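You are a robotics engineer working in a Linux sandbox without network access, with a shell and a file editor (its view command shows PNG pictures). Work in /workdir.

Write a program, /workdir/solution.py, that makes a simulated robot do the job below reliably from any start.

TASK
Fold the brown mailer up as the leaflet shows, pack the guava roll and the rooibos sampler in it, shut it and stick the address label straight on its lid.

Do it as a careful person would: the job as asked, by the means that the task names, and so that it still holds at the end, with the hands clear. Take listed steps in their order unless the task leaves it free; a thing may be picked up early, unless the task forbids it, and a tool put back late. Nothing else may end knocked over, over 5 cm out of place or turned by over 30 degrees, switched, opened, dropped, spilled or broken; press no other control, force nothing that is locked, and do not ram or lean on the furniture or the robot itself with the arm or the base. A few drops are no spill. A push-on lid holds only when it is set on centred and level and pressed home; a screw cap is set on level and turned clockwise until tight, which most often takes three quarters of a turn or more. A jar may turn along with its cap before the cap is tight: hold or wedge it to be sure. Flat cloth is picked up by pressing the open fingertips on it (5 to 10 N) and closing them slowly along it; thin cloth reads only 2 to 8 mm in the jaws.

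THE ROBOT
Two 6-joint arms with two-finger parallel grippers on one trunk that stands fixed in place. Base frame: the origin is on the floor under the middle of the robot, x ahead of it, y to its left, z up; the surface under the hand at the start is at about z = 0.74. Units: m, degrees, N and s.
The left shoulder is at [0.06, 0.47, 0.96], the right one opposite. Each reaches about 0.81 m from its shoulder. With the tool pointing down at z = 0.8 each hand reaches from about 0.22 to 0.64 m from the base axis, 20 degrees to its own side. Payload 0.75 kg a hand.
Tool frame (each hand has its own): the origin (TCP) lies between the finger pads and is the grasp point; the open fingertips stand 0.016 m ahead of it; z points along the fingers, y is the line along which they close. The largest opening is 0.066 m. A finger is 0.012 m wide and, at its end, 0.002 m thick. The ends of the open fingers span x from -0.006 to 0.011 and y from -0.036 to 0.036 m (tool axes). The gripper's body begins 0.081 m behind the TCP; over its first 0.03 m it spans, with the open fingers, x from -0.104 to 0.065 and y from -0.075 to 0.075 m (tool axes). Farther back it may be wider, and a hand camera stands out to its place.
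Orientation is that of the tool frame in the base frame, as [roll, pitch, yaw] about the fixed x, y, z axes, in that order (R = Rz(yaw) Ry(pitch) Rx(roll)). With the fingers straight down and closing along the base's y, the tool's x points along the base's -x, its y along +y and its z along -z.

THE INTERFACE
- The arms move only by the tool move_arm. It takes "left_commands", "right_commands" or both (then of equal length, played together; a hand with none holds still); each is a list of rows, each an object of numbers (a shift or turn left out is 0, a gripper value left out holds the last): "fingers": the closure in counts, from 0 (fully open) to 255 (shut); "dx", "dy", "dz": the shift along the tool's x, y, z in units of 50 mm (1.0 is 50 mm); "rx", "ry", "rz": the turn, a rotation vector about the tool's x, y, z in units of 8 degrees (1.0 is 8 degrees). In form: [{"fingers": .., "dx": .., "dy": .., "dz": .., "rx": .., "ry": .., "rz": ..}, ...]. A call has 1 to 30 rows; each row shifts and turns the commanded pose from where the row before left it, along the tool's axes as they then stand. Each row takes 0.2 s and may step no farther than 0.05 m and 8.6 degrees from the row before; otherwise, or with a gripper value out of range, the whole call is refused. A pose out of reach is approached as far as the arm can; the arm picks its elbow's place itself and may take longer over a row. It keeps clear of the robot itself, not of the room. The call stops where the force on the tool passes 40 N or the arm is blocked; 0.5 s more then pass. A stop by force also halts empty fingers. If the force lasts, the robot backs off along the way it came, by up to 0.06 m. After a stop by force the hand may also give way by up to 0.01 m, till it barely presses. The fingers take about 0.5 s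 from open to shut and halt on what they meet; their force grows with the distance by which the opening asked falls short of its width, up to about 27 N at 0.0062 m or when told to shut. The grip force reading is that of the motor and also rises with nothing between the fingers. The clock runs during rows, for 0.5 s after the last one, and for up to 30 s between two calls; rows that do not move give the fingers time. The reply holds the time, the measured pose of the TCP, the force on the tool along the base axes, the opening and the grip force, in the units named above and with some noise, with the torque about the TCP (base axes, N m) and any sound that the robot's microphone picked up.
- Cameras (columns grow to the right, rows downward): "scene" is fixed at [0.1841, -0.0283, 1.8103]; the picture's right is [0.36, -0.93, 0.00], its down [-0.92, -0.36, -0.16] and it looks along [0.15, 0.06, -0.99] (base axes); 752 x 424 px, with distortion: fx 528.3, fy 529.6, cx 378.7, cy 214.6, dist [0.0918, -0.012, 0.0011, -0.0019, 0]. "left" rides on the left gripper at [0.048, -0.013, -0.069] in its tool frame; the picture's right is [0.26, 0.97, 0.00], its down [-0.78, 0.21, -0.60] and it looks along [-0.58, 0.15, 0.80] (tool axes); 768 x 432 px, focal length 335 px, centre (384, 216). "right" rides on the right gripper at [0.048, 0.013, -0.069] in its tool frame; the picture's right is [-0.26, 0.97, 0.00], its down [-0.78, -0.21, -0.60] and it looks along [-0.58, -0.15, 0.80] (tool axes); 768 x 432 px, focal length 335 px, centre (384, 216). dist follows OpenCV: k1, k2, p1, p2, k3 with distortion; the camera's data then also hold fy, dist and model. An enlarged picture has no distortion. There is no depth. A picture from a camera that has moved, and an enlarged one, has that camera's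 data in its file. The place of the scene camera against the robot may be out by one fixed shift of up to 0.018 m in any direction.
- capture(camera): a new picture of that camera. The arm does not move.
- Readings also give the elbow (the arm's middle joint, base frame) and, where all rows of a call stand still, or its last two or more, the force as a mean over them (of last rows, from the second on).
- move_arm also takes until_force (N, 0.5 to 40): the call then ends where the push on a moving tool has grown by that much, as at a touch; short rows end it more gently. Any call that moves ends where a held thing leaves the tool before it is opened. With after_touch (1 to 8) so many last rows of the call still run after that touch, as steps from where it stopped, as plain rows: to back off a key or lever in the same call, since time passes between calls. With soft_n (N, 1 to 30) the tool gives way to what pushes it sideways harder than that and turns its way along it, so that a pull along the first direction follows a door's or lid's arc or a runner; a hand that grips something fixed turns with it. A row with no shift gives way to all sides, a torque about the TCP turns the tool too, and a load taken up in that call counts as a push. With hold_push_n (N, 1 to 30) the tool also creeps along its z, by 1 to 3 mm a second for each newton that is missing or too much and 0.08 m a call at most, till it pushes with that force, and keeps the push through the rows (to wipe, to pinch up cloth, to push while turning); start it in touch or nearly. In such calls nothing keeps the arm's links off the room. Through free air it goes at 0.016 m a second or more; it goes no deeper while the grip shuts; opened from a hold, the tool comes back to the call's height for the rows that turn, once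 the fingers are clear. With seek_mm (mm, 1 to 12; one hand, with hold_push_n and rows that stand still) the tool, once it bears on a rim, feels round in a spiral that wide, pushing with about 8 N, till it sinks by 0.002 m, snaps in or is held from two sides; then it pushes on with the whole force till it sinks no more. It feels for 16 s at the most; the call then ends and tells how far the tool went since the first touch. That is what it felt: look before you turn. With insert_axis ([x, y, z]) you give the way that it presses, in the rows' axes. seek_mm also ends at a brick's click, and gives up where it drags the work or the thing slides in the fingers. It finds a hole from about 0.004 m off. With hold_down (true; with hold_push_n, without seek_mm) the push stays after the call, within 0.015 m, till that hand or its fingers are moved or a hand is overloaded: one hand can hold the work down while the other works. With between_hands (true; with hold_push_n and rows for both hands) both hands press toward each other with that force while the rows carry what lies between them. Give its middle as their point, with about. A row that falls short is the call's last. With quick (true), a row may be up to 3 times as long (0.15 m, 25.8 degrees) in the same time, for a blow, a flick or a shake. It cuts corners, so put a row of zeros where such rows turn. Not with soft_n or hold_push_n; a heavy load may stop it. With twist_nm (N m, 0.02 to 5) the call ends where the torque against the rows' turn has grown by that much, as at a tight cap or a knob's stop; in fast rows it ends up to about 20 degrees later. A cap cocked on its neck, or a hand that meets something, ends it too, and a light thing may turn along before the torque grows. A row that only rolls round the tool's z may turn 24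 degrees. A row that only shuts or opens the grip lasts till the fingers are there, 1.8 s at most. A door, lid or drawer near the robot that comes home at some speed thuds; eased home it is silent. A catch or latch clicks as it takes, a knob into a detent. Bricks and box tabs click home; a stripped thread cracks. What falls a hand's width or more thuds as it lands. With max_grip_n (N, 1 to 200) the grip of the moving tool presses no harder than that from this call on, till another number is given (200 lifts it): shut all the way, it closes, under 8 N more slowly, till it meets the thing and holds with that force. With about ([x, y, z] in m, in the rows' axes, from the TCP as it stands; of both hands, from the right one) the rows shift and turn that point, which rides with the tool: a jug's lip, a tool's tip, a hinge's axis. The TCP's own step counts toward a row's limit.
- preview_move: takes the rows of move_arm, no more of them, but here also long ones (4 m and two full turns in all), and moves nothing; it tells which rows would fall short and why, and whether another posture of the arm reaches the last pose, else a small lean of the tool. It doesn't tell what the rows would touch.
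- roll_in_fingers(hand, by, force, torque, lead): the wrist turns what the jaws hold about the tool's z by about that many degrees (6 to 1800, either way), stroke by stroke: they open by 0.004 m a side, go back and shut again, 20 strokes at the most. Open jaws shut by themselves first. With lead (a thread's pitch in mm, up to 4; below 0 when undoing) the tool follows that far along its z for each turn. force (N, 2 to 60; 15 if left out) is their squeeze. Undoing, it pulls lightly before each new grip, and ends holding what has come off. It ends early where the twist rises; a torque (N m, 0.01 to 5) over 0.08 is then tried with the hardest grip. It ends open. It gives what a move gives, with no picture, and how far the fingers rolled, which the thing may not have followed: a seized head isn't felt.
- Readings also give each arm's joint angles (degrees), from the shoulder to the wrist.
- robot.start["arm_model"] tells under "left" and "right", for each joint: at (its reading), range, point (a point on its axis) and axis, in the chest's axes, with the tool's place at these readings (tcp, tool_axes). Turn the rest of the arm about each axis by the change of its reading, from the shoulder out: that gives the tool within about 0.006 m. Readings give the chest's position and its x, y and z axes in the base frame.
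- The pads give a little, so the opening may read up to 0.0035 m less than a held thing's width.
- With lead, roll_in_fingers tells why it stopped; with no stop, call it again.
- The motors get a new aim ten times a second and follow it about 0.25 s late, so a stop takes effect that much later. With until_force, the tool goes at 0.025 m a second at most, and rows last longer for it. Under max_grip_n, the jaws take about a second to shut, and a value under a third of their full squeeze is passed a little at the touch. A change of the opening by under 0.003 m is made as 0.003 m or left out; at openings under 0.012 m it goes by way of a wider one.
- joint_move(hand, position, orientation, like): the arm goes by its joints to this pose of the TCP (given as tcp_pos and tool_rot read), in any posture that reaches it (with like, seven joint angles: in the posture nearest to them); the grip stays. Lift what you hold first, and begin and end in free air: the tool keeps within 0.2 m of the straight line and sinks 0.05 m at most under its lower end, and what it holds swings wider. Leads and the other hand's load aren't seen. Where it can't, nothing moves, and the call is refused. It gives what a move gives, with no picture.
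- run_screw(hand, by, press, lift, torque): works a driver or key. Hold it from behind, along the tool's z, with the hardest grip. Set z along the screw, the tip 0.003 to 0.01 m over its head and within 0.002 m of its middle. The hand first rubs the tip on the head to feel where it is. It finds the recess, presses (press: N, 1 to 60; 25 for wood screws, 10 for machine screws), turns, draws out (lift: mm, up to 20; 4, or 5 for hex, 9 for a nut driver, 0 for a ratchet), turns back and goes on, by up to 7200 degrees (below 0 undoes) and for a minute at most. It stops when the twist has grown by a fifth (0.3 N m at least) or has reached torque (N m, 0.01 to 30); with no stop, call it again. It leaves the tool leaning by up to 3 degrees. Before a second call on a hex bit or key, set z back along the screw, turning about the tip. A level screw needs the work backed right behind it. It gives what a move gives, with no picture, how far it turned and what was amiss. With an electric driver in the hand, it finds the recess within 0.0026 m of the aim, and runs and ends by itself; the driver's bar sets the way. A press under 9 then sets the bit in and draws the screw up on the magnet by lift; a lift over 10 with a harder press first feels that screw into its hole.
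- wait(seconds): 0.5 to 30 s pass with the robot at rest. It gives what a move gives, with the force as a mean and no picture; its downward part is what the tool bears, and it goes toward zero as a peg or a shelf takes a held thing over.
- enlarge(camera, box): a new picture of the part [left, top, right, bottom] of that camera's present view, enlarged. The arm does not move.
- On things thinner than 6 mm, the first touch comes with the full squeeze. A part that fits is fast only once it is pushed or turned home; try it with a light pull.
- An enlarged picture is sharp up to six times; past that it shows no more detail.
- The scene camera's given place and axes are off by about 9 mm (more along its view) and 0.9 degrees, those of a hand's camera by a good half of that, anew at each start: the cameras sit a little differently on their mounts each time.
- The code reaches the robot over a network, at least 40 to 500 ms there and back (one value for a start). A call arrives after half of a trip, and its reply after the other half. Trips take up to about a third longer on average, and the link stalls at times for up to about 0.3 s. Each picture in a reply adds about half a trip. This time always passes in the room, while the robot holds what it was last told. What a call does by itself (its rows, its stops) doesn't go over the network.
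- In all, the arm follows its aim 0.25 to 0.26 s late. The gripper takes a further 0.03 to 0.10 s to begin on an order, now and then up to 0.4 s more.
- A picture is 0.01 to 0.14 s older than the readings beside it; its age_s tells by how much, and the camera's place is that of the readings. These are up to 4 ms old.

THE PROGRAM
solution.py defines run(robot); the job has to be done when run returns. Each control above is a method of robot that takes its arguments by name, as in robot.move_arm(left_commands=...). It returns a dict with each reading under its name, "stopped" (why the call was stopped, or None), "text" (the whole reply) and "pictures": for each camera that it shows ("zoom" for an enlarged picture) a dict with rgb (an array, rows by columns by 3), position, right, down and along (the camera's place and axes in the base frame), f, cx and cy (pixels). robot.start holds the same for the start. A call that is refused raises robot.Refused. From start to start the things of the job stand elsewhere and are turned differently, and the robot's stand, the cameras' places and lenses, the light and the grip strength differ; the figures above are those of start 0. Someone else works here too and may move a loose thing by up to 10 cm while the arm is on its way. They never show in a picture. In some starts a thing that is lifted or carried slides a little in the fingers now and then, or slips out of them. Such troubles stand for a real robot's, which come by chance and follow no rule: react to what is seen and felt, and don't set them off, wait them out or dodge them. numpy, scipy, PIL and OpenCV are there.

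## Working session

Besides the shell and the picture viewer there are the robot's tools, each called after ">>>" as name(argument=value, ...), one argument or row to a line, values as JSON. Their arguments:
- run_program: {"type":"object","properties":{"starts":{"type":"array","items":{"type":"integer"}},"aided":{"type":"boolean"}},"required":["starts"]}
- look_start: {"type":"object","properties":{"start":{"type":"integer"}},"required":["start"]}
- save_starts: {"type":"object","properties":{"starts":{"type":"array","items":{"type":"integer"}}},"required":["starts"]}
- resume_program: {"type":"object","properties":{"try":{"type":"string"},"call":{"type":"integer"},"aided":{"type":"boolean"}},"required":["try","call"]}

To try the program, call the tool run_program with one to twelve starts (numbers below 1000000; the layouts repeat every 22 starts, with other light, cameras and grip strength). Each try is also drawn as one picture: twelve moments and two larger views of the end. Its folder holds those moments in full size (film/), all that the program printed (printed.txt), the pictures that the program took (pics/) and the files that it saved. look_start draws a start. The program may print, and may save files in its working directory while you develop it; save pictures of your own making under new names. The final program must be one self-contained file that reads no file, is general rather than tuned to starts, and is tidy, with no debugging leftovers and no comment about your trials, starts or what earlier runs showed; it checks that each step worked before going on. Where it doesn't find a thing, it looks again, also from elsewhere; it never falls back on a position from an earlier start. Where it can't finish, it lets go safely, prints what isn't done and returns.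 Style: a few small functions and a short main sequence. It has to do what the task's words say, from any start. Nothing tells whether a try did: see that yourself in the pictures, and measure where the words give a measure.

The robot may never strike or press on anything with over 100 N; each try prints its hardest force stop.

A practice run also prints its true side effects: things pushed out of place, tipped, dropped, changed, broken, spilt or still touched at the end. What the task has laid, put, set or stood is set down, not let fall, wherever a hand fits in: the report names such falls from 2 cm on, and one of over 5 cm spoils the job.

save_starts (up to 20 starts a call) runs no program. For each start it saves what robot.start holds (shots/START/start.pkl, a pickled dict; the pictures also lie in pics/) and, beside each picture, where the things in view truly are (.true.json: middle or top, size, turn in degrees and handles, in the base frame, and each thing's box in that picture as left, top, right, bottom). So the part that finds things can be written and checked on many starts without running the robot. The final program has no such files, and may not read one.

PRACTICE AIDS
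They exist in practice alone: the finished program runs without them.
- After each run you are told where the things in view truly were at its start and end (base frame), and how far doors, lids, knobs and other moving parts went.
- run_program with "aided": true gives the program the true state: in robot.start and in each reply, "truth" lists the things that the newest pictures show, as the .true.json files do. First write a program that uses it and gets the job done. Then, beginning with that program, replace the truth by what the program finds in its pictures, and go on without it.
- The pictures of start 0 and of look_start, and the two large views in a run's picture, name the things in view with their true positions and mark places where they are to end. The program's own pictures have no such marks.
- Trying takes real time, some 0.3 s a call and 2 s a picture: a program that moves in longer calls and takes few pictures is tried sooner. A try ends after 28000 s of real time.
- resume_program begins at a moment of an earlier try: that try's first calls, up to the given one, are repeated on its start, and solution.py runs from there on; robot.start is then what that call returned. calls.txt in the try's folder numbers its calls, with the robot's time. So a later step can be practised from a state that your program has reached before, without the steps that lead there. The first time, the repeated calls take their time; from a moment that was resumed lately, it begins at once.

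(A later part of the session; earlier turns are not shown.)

```bash
cd /workdir; cat src/a_geometry.py src/b_arms.py src/c_mailer.py
```

```text
"""Fold the mailer, pack it, shut it and label it.

Lengths are millimetres, angles degrees, poses 4x4 matrices. The world frame is the robot's
base frame raised to the table top. The mailer's frame has its origin under the middle of its
floor, with u to its right, v toward its lid and w up.
"""
from copy import copy
from itertools import product

import cv2
import numpy as np
from scipy.ndimage import map_coordinates
from scipy.optimize import least_squares
from scipy.spatial.transform import Rotation

TABLE = np.array([0.0, 0.0, 740.0])
X, Y, Z = np.eye(3)
LEFT, RIGHT = -1, 1
FRONT, BACK = -1, 1


class Trouble(Exception):
    """A step did not go as planned."""


# ---------------------------------------------------------------- geometry

def vec(*parts):
    return np.array(parts, float)


def unit(v):
    return np.asarray(v, float) / np.linalg.norm(v)


def sin(degrees):
    return np.sin(np.radians(degrees))


def cos(degrees):
    return np.cos(np.radians(degrees))


def wrap(degrees, period=360):
    return (degrees + period / 2) % period - period / 2


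def spin(rotation_vector):
    return cv2.Rodrigues(np.radians(np.asarray(rotation_vector, float)))[0]


def spin_of(R):
    return Rotation.from_matrix(R).as_rotvec(degrees=True)


def pose(p=(0, 0, 0), R=np.eye(3)):
    T = np.eye(4)
    T[:3, :3], T[:3, 3] = R, p
    return T


def flat_pose(x, y, yaw):
    return pose((x, y, 0), spin(Z * yaw))


def nudge(x):
    """The pose given by a shift and a rotation vector."""
    return pose(x[:3], spin(x[3:6]))


def nudge_of(T):
    return np.r_[T[:3, 3], spin_of(T[:3, :3])]


def yaw_of(T):
    return np.degrees(np.arctan2(T[1, 0], T[0, 0]))


def inverse(T):
    return pose(-T[:3, :3].T @ T[:3, 3], T[:3, :3].T)


def carry(T, points):
    return np.asarray(points, float) @ T[:3, :3].T + T[:3, 3]


def between(A, B, share):
    turn = spin_of(A[:3, :3].T @ B[:3, :3])
    return pose(A[:3, 3] + share * (B[:3, 3] - A[:3, 3]), A[:3, :3] @ spin(share * turn))


def steps_between(A, B, stride, swing):
    far = np.linalg.norm(B[:3, 3] - A[:3, 3]) / stride
    round_ = np.linalg.norm(spin_of(A[:3, :3].T @ B[:3, :3])) / swing
    return int(max(1, np.ceil(far), np.ceil(round_)))


def tool_axes(pointing, camera_side):
    z = unit(pointing)
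    y = unit(np.cross(z, camera_side))
    return np.stack([np.cross(y, z), y, z], 1)


def heading(azimuth):
    return vec(cos(azimuth), sin(azimuth), 0)


def level_jaws(azimuth, tilt):
    """Fingers leaning from straight down toward the azimuth, side by side, camera below."""
    return tool_axes(heading(azimuth) * sin(tilt) - Z * cos(tilt), -heading(azimuth) * cos(tilt) - Z * sin(tilt))


def stacked_jaws(azimuth, tilt, camera_side):
    """Fingers leaning toward the azimuth, one ahead of the other."""
    pointing = heading(azimuth) * sin(tilt) - Z * cos(tilt)
    across = heading(azimuth + 90)
    return tool_axes(pointing, across * np.sign(across @ camera_side))


def tip_at(point, R, gap=0, finger=Z):
    """TCP pose with a fingertip at the point: of jaws open by gap, the one on the side `finger`."""
    tip = vec(4.2, gap / 2 * np.sign(R[:, 1] @ finger), 15.5)
    return pose(np.asarray(point, float) - R @ tip, R)
# ---------------------------------------------------------------- arms

OPEN = 66.0
JOINT_RANGE = np.array([[-175, -104, 2, -175, -105, -175], [175, 70, 178, 175, 126, 175]])
STIFFNESS = vec(160, 250, 350, 68, 50, 10) * 1000 * np.pi / 180  # N mm a degree


class Arm:
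    """Kinematics of one arm, and how its true pose differs from its readings."""

    def __init__(self, side):
        self.side = side
        self.name = "left" if side == LEFT else "right"
        self.shoulder = vec(60, -470 * side, 220)
        self.offsets = np.zeros(6)
        self.shift = np.zeros(3)
        self.mount = None
        self.command = self.goal = None
        self.sense = np.zeros(6)
        self.trim = np.zeros(6)
        self.gap = OPEN

    def chain(self, q):
        """A point on each joint, the joints' axes, and the TCP's pose."""
        R = spin(Z * self.side * q[0])
        axes = [Z * self.side, R[:, 1], R[:, 1]]
        R = R @ spin(Y * q[1])
        elbow = self.shoulder + R @ vec(59.55, 0, 300)
        R = R @ spin(Y * (q[2] - 90)) @ spin(X * self.side * q[3])
        wrist = elbow + R[:, 0] * 300
        axes += [R[:, 0] * self.side, R[:, 1]]
        R = R @ spin(Y * q[4]) @ spin(X * self.side * q[5])
        axes.append(R[:, 0] * self.side)
        tcp = pose(wrist + R[:, 0] * 199.7, R @ spin(Y * 90))
        return np.array([self.shoulder] * 2 + [elbow] * 2 + [wrist] * 2), np.array(axes), tcp

    def solve(self, T):
        """Joint angles, elbow up, for a pose of the TCP."""
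        upper, crank = np.hypot(300, 59.55), np.arctan2(59.55, 300)
        w = T[:3, 3] - T[:3, 2] * 199.7 - self.shoulder
        span = np.linalg.norm(w)
        if span > upper + 299:
            raise Trouble(f"a pose is out of the {self.name} arm's reach")
        azimuth, rise = np.arctan2(w[1], w[0]), np.arcsin(w[2] / span)
        first = rise + np.arccos((upper ** 2 + span ** 2 - 300 ** 2) / (2 * upper * span))
        second = rise - np.arccos((300 ** 2 + span ** 2 - upper ** 2) / (600 * span))
        out = heading(np.degrees(azimuth))
        forearm, across = out * np.cos(second) + Z * np.sin(second), np.cross(Z, out)
        z, y = T[:3, 2], T[:3, 1]
        bend_axis = unit(np.cross(forearm, z))
        q = np.degrees([azimuth, np.pi / 2 - first - crank, first - second + crank,
                        np.arctan2(z @ across, -z @ np.cross(forearm, across)), np.arccos(z @ forearm),
                        np.arctan2(np.cross(bend_axis, y) @ z, bend_axis @ y)])
        return q * [self.side, 1, 1, self.side, 1, self.side]

    def joints_for(self, T):
        """The readings at which the TCP truly has this pose."""
        q = self.solve(pose(-self.shift) @ T) - self.offsets
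        if np.any(q < JOINT_RANGE[0] + 2) or np.any(q > JOINT_RANGE[1] - 2):
            raise Trouble(f"a pose is past a joint's stop of the {self.name} arm")
        return q

    def true_pose(self, q):
        return pose(self.shift) @ self.chain(q + self.offsets)[2]

    def weight_torques(self, q):
        points, axes, tcp = self.chain(q)
        shoulder, elbow, wrist = points[::2]
        masses = [(0.79, (shoulder + elbow) / 2), (0.32, elbow + 0.35 * (wrist - elbow)),
                  (0.41, elbow + 0.83 * (wrist - elbow)), (0.115, wrist + 47 * tcp[:3, 2]),
                  (0.6, wrist + 110 * tcp[:3, 2] - 25 * tcp[:3, 0])]
        return [sum(np.cross(c - points[j], -Z * 0.00981 * m) @ axes[j] for m, c in masses[j - 1:]) for j in (1, 3)]

    def command_for(self, q, before, push):
        """The pose to command so that, despite friction and sag, the joints get to q and exert the push."""
        self.sense = np.clip(self.sense + (q - before) / 0.15, -1, 1)
        lead = np.zeros(6)
        if push is not None:
            points, axes, tcp = self.chain(q)
            lead = np.cross(axes, tcp[:3, 3] + 15 * tcp[:3, 2] - points) @ push / STIFFNESS
            self.sense = vec(0, np.sign(lead[1]), 0, 0, 0, 0)
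        shoulder, roll = self.weight_torques(q)
        lead += vec(0, 0.72 - 0.18 * shoulder, -0.23 * (self.side == RIGHT), 1.5 * roll, 0, 0)
        lead += vec(0.18, 0.47 + 0.095 * shoulder, 0.47, 0.2, 0.28, 0.2) * self.sense
        return self.chain(q + lead + self.trim)[2]


def row_between(A, B):
    step = inverse(A) @ B
    values = np.r_[step[:3, 3] / 50, spin_of(step[:3, :3]) / 8]
    return dict(zip(("dx", "dy", "dz", "rx", "ry", "rz"), map(float, values)))


def counts(gap):
    return int(round(np.clip(255 * (1 - gap / OPEN), 0, 255)))


class Rig:
    """Both arms, moved along true poses of their TCPs."""

    def __init__(self, robot):
        self.robot = robot
        self.reply = robot.start
        self.arms = {side: Arm(side) for side in (LEFT, RIGHT)}
        for side in self.arms:
            self.rebase(side)

    def read(self, side, what):
        return np.array(self.reply[f"{self.arms[side].name}_{what}"])

    def read_pose(self, side):
        R = Rotation.from_euler("xyz", self.read(side, "tool_rot"), degrees=True).as_matrix()
        return pose(self.read(side, "tcp_pos") * 1000 - TABLE, R)

    def joints(self, side):
        return self.read(side, "joint angles")[[0, 1, 3, 4, 5, 6]]

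    def where(self, side):
        arm, q = self.arms[side], self.joints(side)
        return pose(self.read_pose(side)[:3, 3] - arm.chain(q)[2][:3, 3]) @ arm.true_pose(q)

    def opening(self, side):
        return 1000 * float(self.read(side, "opening"))

    def rebase(self, side):
        self.arms[side].command, self.arms[side].goal = self.read_pose(side), self.where(side)

    def track(self, ways, stride, swing):
        """Cuts each hand's waypoints (pose, or pose and gap) into equally many short steps."""
        tracks = {side: [(self.arms[side].goal, self.arms[side].gap)] for side in ways}
        for i in range(max(map(len, ways.values()))):
            legs = {}
            for side, way in ways.items():
                end = way[min(i, len(way) - 1)]
                legs[side] = tracks[side][-1] + (end if isinstance(end, tuple) else (end, tracks[side][-1][1]))
            n = max(steps_between(A, B, stride, swing) for A, _, B, _ in legs.values())
            for side, (A, a, B, b) in legs.items():
                tracks[side] += [(between(A, B, k / n), a + (b - a) * k / n) for k in range(1, n + 1)]
        return tracks

    def move(self, ways, stride=30, swing=7, push=None, rest=0, **options):
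        """Moves the hands named in ways through their waypoints; push is a force for each to exert."""
        tracks = self.track(ways, stride, swing)
        joints = {side: [self.arms[side].joints_for(T) for T, _ in tracks[side]] for side in ways}
        if any(np.abs(np.diff(q, axis=0)).max() > 60 for q in joints.values()):
            raise Trouble("a wrist would have to swing round on the way")
        rows = {side: [] for side in ways}
        for i in range(1, len(next(iter(tracks.values())))):
            aims = {side: self.arms[side].command_for(joints[side][i], joints[side][i - 1], push) for side in ways}
            n = max(steps_between(self.arms[side].command, aims[side], 49, 8.5) for side in ways)
            for side in ways:
                arm = self.arms[side]
                poses = [between(arm.command, aims[side], k / n) for k in range(n + 1)]
                rows[side] += [row_between(A, B) for A, B in zip(poses, poses[1:])]
                if tracks[side][i][1] != arm.gap:
                    rows[side][-n]["fingers"] = counts(tracks[side][i][1])
                arm.command, (arm.goal, arm.gap) = aims[side], tracks[side][i]
        self.play({side: rows[side] + [{}] * rest for side in ways}, **options)

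    def swing(self, ends):
        """Takes hands to these poses through free air, with each joint turning evenly."""
        ways = {}
        for side, end in ends.items():
            arm = self.arms[side]
            T, gap = end if isinstance(end, tuple) else (end, arm.gap)
            ways[side] = arm.joints_for(arm.goal), arm.joints_for(T), gap
        n = int(max(np.max(np.abs(b - a) / [4, 4, 4, 6, 6, 7]) for a, b, _ in ways.values())) + 1
        self.move({side: [(self.arms[side].true_pose(q), gap) for q in np.linspace(a, b, n + 1)[1:]]
                   for side, (a, b, gap) in ways.items()}, stride=60, swing=12)

    def settle(self, side):
        """Learns, in free air, by how much the joints have come to rest off their goal."""
        arm = self.arms[side]
        miss = arm.solve(pose(-arm.shift) @ arm.goal) - arm.solve(pose(-arm.shift) @ self.where(side))
        arm.trim = np.clip(arm.trim + 0.7 * miss, -1.5, 1.5)

    def play(self, rows, **options):
        for k in range(0, len(next(iter(rows.values()))), 30):
            batch = {self.arms[side].name + "_commands": rows[side][k:k + 30] for side in rows}
            self.reply = self.robot.move_arm(**batch, **options)
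            if self.reply["stopped"]:
                for side in rows:
                    self.rebase(side)
                raise Trouble(self.reply["stopped"])

    def jaws(self, side, gap, **options):
        self.arms[side].gap = gap
        self.play({side: [{"fingers": counts(gap)}]}, **options)

    def wait(self, seconds):
        self.reply = self.robot.wait(seconds=seconds)
# ---------------------------------------------------------------- the mailer

def mirrored(half):
    return half + [(-u, v) for u, v in half[::-1]]


def mailer_panels():
    """name: (parent, a point on its crease, the way it points when flat, outline when flat)."""
    panels = {
        "floor": (None, (0, 0), (1, 0), mirrored([(93.3, -56.6), (93.3, 56.6)])),
        ("wall", FRONT): ("floor", (0, -56.6), (0, -1),
                          mirrored([(3, -105.9), (8, -108.6), (11, -115.6), (90, -115.6), (90, -56.6)])),
        ("wall", BACK): ("floor", (0, 56.6), (0, 1), mirrored([(90, 56.6), (90, 115.6)])),
        "lid": (("wall", BACK), (0, 115.6), (0, 1), mirrored([(82.3, 115.6), (82.3, 225.1)])),
        "flap": ("lid", (0, 225.1), (0, 1),
                 mirrored([(77.5, 225.1), (77.5, 256.5), (75.8, 264.8), (71.1, 271.9), (64, 276.6), (55.5, 278.3)])),
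    }
    ear = [(90, 60.3), (139, 60.3), (143, 64), (143, 98), (120, 112), (90, 113.5)]
    wing = [(82.3, 116.8), (94, 120), (103, 126), (113, 135.5), (122.5, 148.5), (132.3, 165), (132.3, 201.5),
            (82.3, 219)]
    inner = [(159.2, -54), (217.3, -51.3), (217.3, -40), (220.3, -38.5), (220.3, -21), (217.3, -19.5)]
    for s in (LEFT, RIGHT):
        def add(name, parent, outline, end=1):
            points = [(s * u, end * v) for u, v in outline][::s * end]
            panels[name] = (parent, (s * outline[0][0], 0), (s, 0), points)
        for end in (FRONT, BACK):
            add(("ear", s, end), ("wall", end), ear, end)
        add(("wing", s), "lid", wing)
        add(("outer", s), "floor", [(93.3, -58.2), (152.4, -58.2), (152.4, 58.2), (93.3, 58.2)])
        add(("top", s), ("outer", s), [(152.4, -54.2), (159.2, -54.2), (159.2, 54.2), (152.4, 54.2)])
        add(("inner", s), ("top", s), inner + [(u, -v) for u, v in inner[::-1]])
    return panels


PANELS = mailer_panels()
CARD = 3.0


def panel_poses(angles):
    """For each panel, the pose that takes it from the flat blank to where these crease angles put it."""
    poses = {None: np.eye(4)}
    for name, (parent, crease, way, _) in PANELS.items():
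        R = spin(np.cross(vec(*way, 0), Z) * angles.get(name, 0))
        pivot = vec(*crease, CARD / 2)
        poses[name] = poses[parent] @ pose(pivot - R @ pivot, R)
    return poses


def mailer_solids(angles):
    poses = panel_poses(angles)
    return [(poses[name], np.array(outline), CARD) for name, (_, _, _, outline) in PANELS.items()]


def block(length, width, foot, top):
    outline = vec(length, width) / 2 * [(1, -1), (1, 1), (-1, 1), (-1, -1)]
    return [(pose(Z * foot), outline, top - foot)]


def placed(T, solids):
    """A solid is a prism: its pose, its anticlockwise outline and its thickness."""
    return [(T @ S, outline, thickness) for S, outline, thickness in solids]
```

```bash
cd /workdir; cat src/d_seeing.py src/e_calibration.py; cat v/t3.py v/s_survey.py
```

```text
# ---------------------------------------------------------------- seeing
# A "looks" function scores colours: about 1 on the thing, -1 on what lies round it, 0 on what may hide it.

def ramp(value, low, high):
    return np.clip((value - low) / (high - low), 0, 1)


def card_looks(r, g, b):
    brown = ((r - b) / (r + g + b + 30) - 0.06) / 0.09
    pack = np.maximum(ramp(r - g - 1.8 * (g - b), 5, 20), ramp(g - r, -4, 4))
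    return np.minimum(brown, 1.5) * np.where(brown > 0, ramp(r, 35, 55) * (1 - pack), ramp(g, 70, 100))


def green_looks(r, g, b):
    green = np.clip(((g - np.maximum(r, b)) / (g + 20) - 0.1) / 0.1, -1, 1.5)
    return green * np.where(green > 0, ramp(g, 20, 40), ramp(g, 70, 100))


def red_looks(r, g, b):
    red = np.clip(((r - g - np.abs(g - b)) / (r + 20) - 0.15) / 0.2, -1, 1.5)
    return red * np.where(red > 0, ramp(r, 30, 50), ramp(g, 70, 100))


def white_looks(r, g, b):
    return (np.minimum(r, b) - 115) / 70


def dark_looks(r, g, b):
    return (95 - (r + g) / 2) / 55


class View:
    """A picture without distortion, and where its camera stood."""

    def __init__(self, picture):
        self.rgb = cv2.GaussianBlur(np.asarray(picture["rgb"], np.float32), (0, 0), 0.7)
        axes = np.stack([picture[name] for name in ("right", "down", "along")], 1)
        self.pose = pose(np.array(picture["position"]) * 1000 - TABLE, Rotation.from_matrix(axes).as_matrix())
        self.focal, self.centre = picture["f"], vec(picture["cx"], picture["cy"]) - 0.5
        self.scored = {}

    def project(self, points):
        q = carry(inverse(self.pose), points)
        return self.centre + self.focal * q[..., :2] / np.maximum(q[..., 2:], 1)

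    def scale(self, points):
        """Pixels to the millimetre at these points."""
        return self.focal / np.maximum(carry(inverse(self.pose), points)[..., 2], 30)

    def scores(self, looks):
        if looks not in self.scored:
            self.scored[looks] = looks(*cv2.split(self.rgb))
        return self.scored[looks]

    def sample(self, looks, pixels, order=1):
        return map_coordinates(self.scores(looks), [pixels[..., 1], pixels[..., 0]], order=order)

    def faces(self, solids):
        return [self.project(carry(T, np.c_[outline, np.full(len(outline), w)]))
                for T, outline, thickness in solids for w in (0, thickness)]

    def cover(self, solids, looks):
        """The area that these solids cover and that looks like them, less that which does not, in mm2."""
        mask = np.zeros(self.rgb.shape[:2], np.uint8)
        for face in self.faces(solids):
            cv2.fillPoly(mask, [np.round(face).astype(np.int32)], 1)
        return np.sum(np.clip(self.scores(looks), -1, 1) * mask) / self.scale(solids[0][0][:3, 3]) ** 2


def inside(points, polygon):
    a, b = polygon, np.roll(polygon, -1, 0)
    x, y = points[:, :1], points[:, 1:]
    crossing = a[:, 0] + (b[:, 0] - a[:, 0]) * (y - a[:, 1]) / (b[:, 1] - a[:, 1] + 1e-9)
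    return np.sum(((a[:, 1] > y) != (b[:, 1] > y)) & (x < crossing), 1) % 2 == 1


class Contour:
    """Points along the silhouette of some solids in a view, with their outward normals in the picture."""

    def __init__(self, view, solids, spacing):
        rows = []
        for index, (T, outline, thickness) in enumerate(solids):
            eye = carry(inverse(T), view.pose[:3, 3])
            for a, b in zip(outline, np.roll(outline, -1, 0)):
                count, along = int(np.linalg.norm(b - a) / spacing + 0.3), unit(b - a)
                out = vec(along[1], -along[0])
                w = thickness * ((eye[2] > 0) != ((eye[:2] - a) @ out > 0))
                rows += [(index, *(a + (b - a) * (k + 0.5) / count), w, *along, 0, *out, 0) for k in range(count)]
        rows = np.array(rows)
        self.index, self.local = rows[:, 0].astype(int), rows[:, 1:4]
        pixels = view.project(self.points(solids))
        along, out = (view.project(self.points(solids, rows[:, k:k + 3])) - pixels for k in (4, 7))
        normals = along[:, ::-1] * [1, -1] / (np.linalg.norm(along, axis=1, keepdims=True) + 1e-9)
        normals *= np.sign(np.sum(normals * out, 1, keepdims=True))
        margin = normals * np.maximum(2, view.scale(self.points(solids)))[:, None]
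        faces = view.faces(solids)
        within, near, beyond = (np.any([inside(pixels + k * margin, f) for f in faces], 0) for k in (-1.5, 1, 3))
        keep = within & ~near & ~beyond
        self.index, self.local, self.normals = self.index[keep], self.local[keep], normals[keep]
        self.view, self.targets, self.found = view, None, None

    def points(self, solids, offset=0):
        poses = np.array([T for T, _, _ in solids])[self.index]
        return np.einsum("nij,nj->ni", poses[:, :3, :3], self.local + offset) + poses[:, :3, 3]

    def snap(self, solids, looks, reach):
        """Finds the picture's edge within reach of each point."""
        points = self.points(solids)
        pixels, reach = self.view.project(points), np.clip(reach * self.view.scale(points), 2.5, 45)[:, None]
        steps = np.arange(-48, 48.1, 0.5)
        profile = self.view.sample(looks, pixels[:, None] + steps[:, None] * self.normals[:, None])
        steps, fall = steps[6:-6], profile[:, 4:-8] - profile[:, 8:-4]
        fitting = (profile[:, :-12] > 0.25) & (profile[:, 12:] < -0.25) & (np.abs(steps) <= reach)
        merit = fall * fitting * (1 - 0.4 * np.abs(steps) / reach)
        peak = np.maximum(fall, 1e-3) ** 2 * (np.abs(steps - steps[merit.argmax(1), None]) <= 2)
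        self.targets = pixels + self.normals * (peak @ steps / peak.sum(1))[:, None]
        self.found = merit.max(1, initial=0) > 0.3
        self.slack = reach[:, 0] / 4

    def misses(self, solids):
        return np.sum((self.view.project(self.points(solids)) - self.targets) * self.normals, 1)


def fit(views, looks, model, doubt, spacing=5, reaches=(14, 10, 6, 4, 2.5, 2)):
    """Fits model(x), some solids, to their silhouettes; doubt tells how far each x may lie from zero.

    Returns x, its covariance and the largest share of a silhouette that was seen where the model puts it.
    """
    x, probes = np.zeros(len(doubt)), 0.01 * np.eye(len(doubt))
    prior = np.diag(1 / np.square(vec(*doubt)))
    for reach in reaches:
        contours = [Contour(view, model(x), spacing) for view in views]
        for contour in contours:
            contour.snap(model(x), looks, reach)
        for _ in range(3):
            solids, nudged = model(x), [model(x + probe) for probe in probes]
            knowledge, pull, seen = prior.copy(), prior @ x, 0
            for contour in contours:
                misses = contour.misses(solids)
                slopes = np.array([contour.misses(other) - misses for other in nudged]) / 0.01
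                weights = contour.found / (1 + (misses / contour.slack) ** 2) / contour.slack ** 2 / 4
                knowledge += (slopes * weights) @ slopes.T
                pull += slopes @ (weights * misses)
                seen = max(seen, np.sum(contour.found & (np.abs(misses) < 3 * contour.slack)) / max(len(misses), 1))
            x -= np.linalg.solve(knowledge, pull)
    return x, np.linalg.inv(knowledge), seen


def search(views, parts, around, span, turns, step):
    """The pose on the table, within span of `around` and turned by one of turns, that suits the views best.

    Each part of the thing is given as its looks and its solids.
    """
    shifts = np.stack(np.meshgrid(*(np.arange(-s, s + 1, step) for s in span), 0), -1).reshape(-1, 1, 3)
    best = -np.inf, around
    for turn in turns:
        turned = around @ flat_pose(0, 0, turn)
        merit = np.zeros(len(shifts))
        for view, (looks, solids) in product(views, parts):
            contour = Contour(view, placed(turned, solids), 2 * step)
            points = contour.points(placed(turned, solids))
            pixels, out = view.project(points + shifts), contour.normals * step * view.scale(points)[:, None]
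            within, beyond = (np.clip(view.sample(looks, pixels + k * out, 0), -0.6, 0.6) for k in (-1, 1))
            merit += np.sum(within - beyond + 2 * np.maximum(np.minimum(within, -beyond), 0), 1)
        if merit.max() > best[0]:
            best = merit.max(), pose(shifts[merit.argmax(), 0]) @ turned
    return best[1]
# ---------------------------------------------------------------- calibration

BLANK = mailer_solids({})


def finger_solids(low=-0.8, high=9.3, widen=6.5, thick=1.3, slope=20.5):
    """The inner and outer faces of the ends of the open fingers, in the tool's frame."""
    outline = np.array([(low - widen, -25), (high + widen, -25), (high, 0), (low, 0)])
    return [(pose((0, s * (OPEN / 2 + out), 15.5), spin(X * (90 + s * lean))), outline, 0)
            for s in (-1, 1) for out, lean in ((0, 0), (thick, slope))]


def sight_camera(views, looks, solids, at, doubt, **options):
    """The pose of the camera of these views against solids seen near `at`, and its covariance."""
    camera = views[0].pose
    x, covariance, seen = fit(views, looks, lambda x: placed(camera @ inverse(camera @ nudge(x)) @ at, solids),
                              np.repeat(doubt, 3), **options)
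    return inverse(at) @ camera @ nudge(x), covariance, seen


def sight_fingers(views, mount):
    """Where a hand's camera sits, judged by the fingertips that all its pictures show."""
    view = copy(views[0])
    view.rgb, view.pose, view.scored = np.percentile([v.rgb for v in views], 65, axis=0), mount, {}
    at = search([view], [(dark_looks, finger_solids())], np.eye(4), (16, 16), [0], 1.5)
    return sight_camera([view], dark_looks, finger_solids(), at, (15, 3), spacing=1, reaches=(4, 3, 2, 1, 0.5))


def weigh(covariance, shift, turn):
    """Whitens a pose's error, allowing for so much that is not modelled."""
    return np.linalg.inv(np.linalg.cholesky(covariance + np.diag(np.repeat([shift, turn], 3) ** 2)))


def adjust(arms, told_mounts, fingers, sightings, blank):
    """Sets the arms' errors so as to explain all sightings of the blank; returns its pose and each misfit.

    A sighting is an arm's side, its joint readings, its camera's pose against the blank and that pose's weight.
    """
    doubt = np.r_[30, 30, 3, np.tile(np.repeat([1.2, 2.5, 2, 6, 1], 3), 2)]

    def misfits(x):
        for (side, arm), own in zip(arms.items(), x[3:].reshape(2, 15)):
            arm.offsets, arm.shift, arm.mount = own[:6], own[6:9], told_mounts[side] @ nudge(own[9:])
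        return [weight @ nudge_of(inverse(blank @ flat_pose(*x[:3]) @ camera) @ arms[s].true_pose(q) @ arms[s].mount)
                for s, q, camera, weight in sightings]

    def residuals(x):
        views = [r / (1 + r @ r / 30) ** 0.4 for r in misfits(x)]
        tips = [weigh(spread, 0.15, 0.02) @ nudge_of(inverse(mount) @ arms[s].mount)
                for s, (mount, spread, _) in fingers.items()]
        return np.hstack(views + tips + [x / doubt])

    x = least_squares(residuals, np.zeros(33), x_scale=doubt, ftol=1e-5).x
    return blank @ flat_pose(*x[:3]), np.linalg.norm(misfits(x), axis=1)
from t1 import *
def cal(s,skip=(),verbose=True):
    S=pickle.load(open(f'/workdir/runs/057_start{s}/shots.pkl','rb')); v=View(S[2]['pic']); tr=S[1]['truth']
    B=search([v],[(card_looks,BLANK)],flat_pose(340,0,-90),(140,250),range(-70,71,4),10); B=B@flat_pose(*fit([v],card_looks,lambda x:placed(B@flat_pose(*x),BLANK),(20,20,8))[0])
    arms={k:Arm(k) for k in(-1,1)}; D={k:[x for x in S if x['cam']==arms[k].name] for k in arms}; V={k:[View(x['pic']) for x in D[k]] for k in arms}
    told={k:inverse(D[k][0]['read'])@V[k][0].pose for k in arms}; F={k:sight_fingers(V[k],told[k]) for k in arms}
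    for k in arms: arms[k].mount=F[k][0]
    for rnd in range(2):
        G=[]; seen=[]
        for k in arms:
            for i,(x,v) in enumerate(zip(D[k],V[k])):
                if i in skip: continue
                q=arms[k].solve(x['read']); v.pose=arms[k].true_pose(q)@arms[k].mount
                at=B if rnd else search([v],[(card_looks,BLANK)],B,(70,70),range(-9,10,3),7)
                C,cov,sh=sight_camera([v],card_looks,BLANK,at,(12,4),**({'reaches':(5,3,2,1.5)} if rnd else {})); seen.append(sh)
                if sh>.12: G.append((k,q,C,weigh(cov,.4,.12)))
        B,m=adjust(arms,told,F,G,B)
    if verbose:
        print(s,err(B,truth(tr,'brown mailer')),'seen',(np.array(seen)*100).astype(int),'\n  mis',m)
        for k in arms: print('  ',arms[k].offsets,arms[k].shift,nudge_of(inverse(told[k])@arms[k].mount),'tips',carry(F[k][0]@inverse(arms[k].mount),[(4,33,15),(4,-33,15)]).ravel()-[4,33,15,4,-33,15],round(F[k][2],2))
    return arms,B,G,F,V
if __name__=='__main__':
  for s in(21,17,44,5,9,11,2): t=time.time(); cal(s)
  print(time.time()-t)
import sys; sys.path.insert(0,'/workdir')
from ops import *
def survey(s):
    o=X*s
    return [tip_at((s*150,40,190),inward(s,0,0)),
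            tip_at((s*30,-40,120),stacked_jaws(90+90*s,15,-Y)),
            tip_at((s*10,110,110),tool_axes(-o*sin(40)-Z*cos(40),o-Y)),
            tip_at((s*90,130,130),tool_axes(-Z,o*.4+Y)),
            tip_at((s*30,60,110),stacked_jaws(90+88*s,35,Y)),
            tip_at((s*110,80,140),tool_axes(-o*sin(75)-Z*cos(75),Z)),
            tip_at((s*50,10,140),tool_axes(heading(90+30*s)*sin(35)-Z*cos(35),Z)),
            tip_at((s*170,-10,100),inward(s,20,10))]
def main(b):
    b.keep('scene',b.robot.start['pictures']['scene'])
    for a in b.arms.values(): a.offsets=np.zeros(6); a.shift=np.zeros(3); b.rebase(a.side)
    y=b.box[1,3]; b.box=flat_pose(330,0,-90)
    park={s:tip_at((s*500,-60,270),inward(s,70,0)) for s in(-1,1)}
    b.fly(park)
    if type(b).__name__!='Dry':
        p=b.robot.start['pictures']['scene']
        for x0,x1,y1 in((170,680,580),(170,680,330)):
            q=dproject(p,np.array([(x,y,z) for x in(x0,x1) for y in(-y1,y1) for z in(740,815)])/1000); lo=np.maximum(q.min(0),0); hi=np.minimum(q.max(0),[752,424])
            b.keep('scene',b.robot.enlarge(camera='scene',box=[int(v) for v in(*lo,*hi)])['pictures']['zoom'])
    b.box=flat_pose(330,y/3,-90)
    for s in(-1,1):
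        for T in survey(s):
            b.fly({s:T}); b.snap(s)
            if b.shots: b.shots[-1]['read']=b.read_pose(s)
            if type(b).__name__=='Dry': print(b.arms[s].joints_for(b.box@T))
        b.fly({s:park[s]})
run=runner(main)
```

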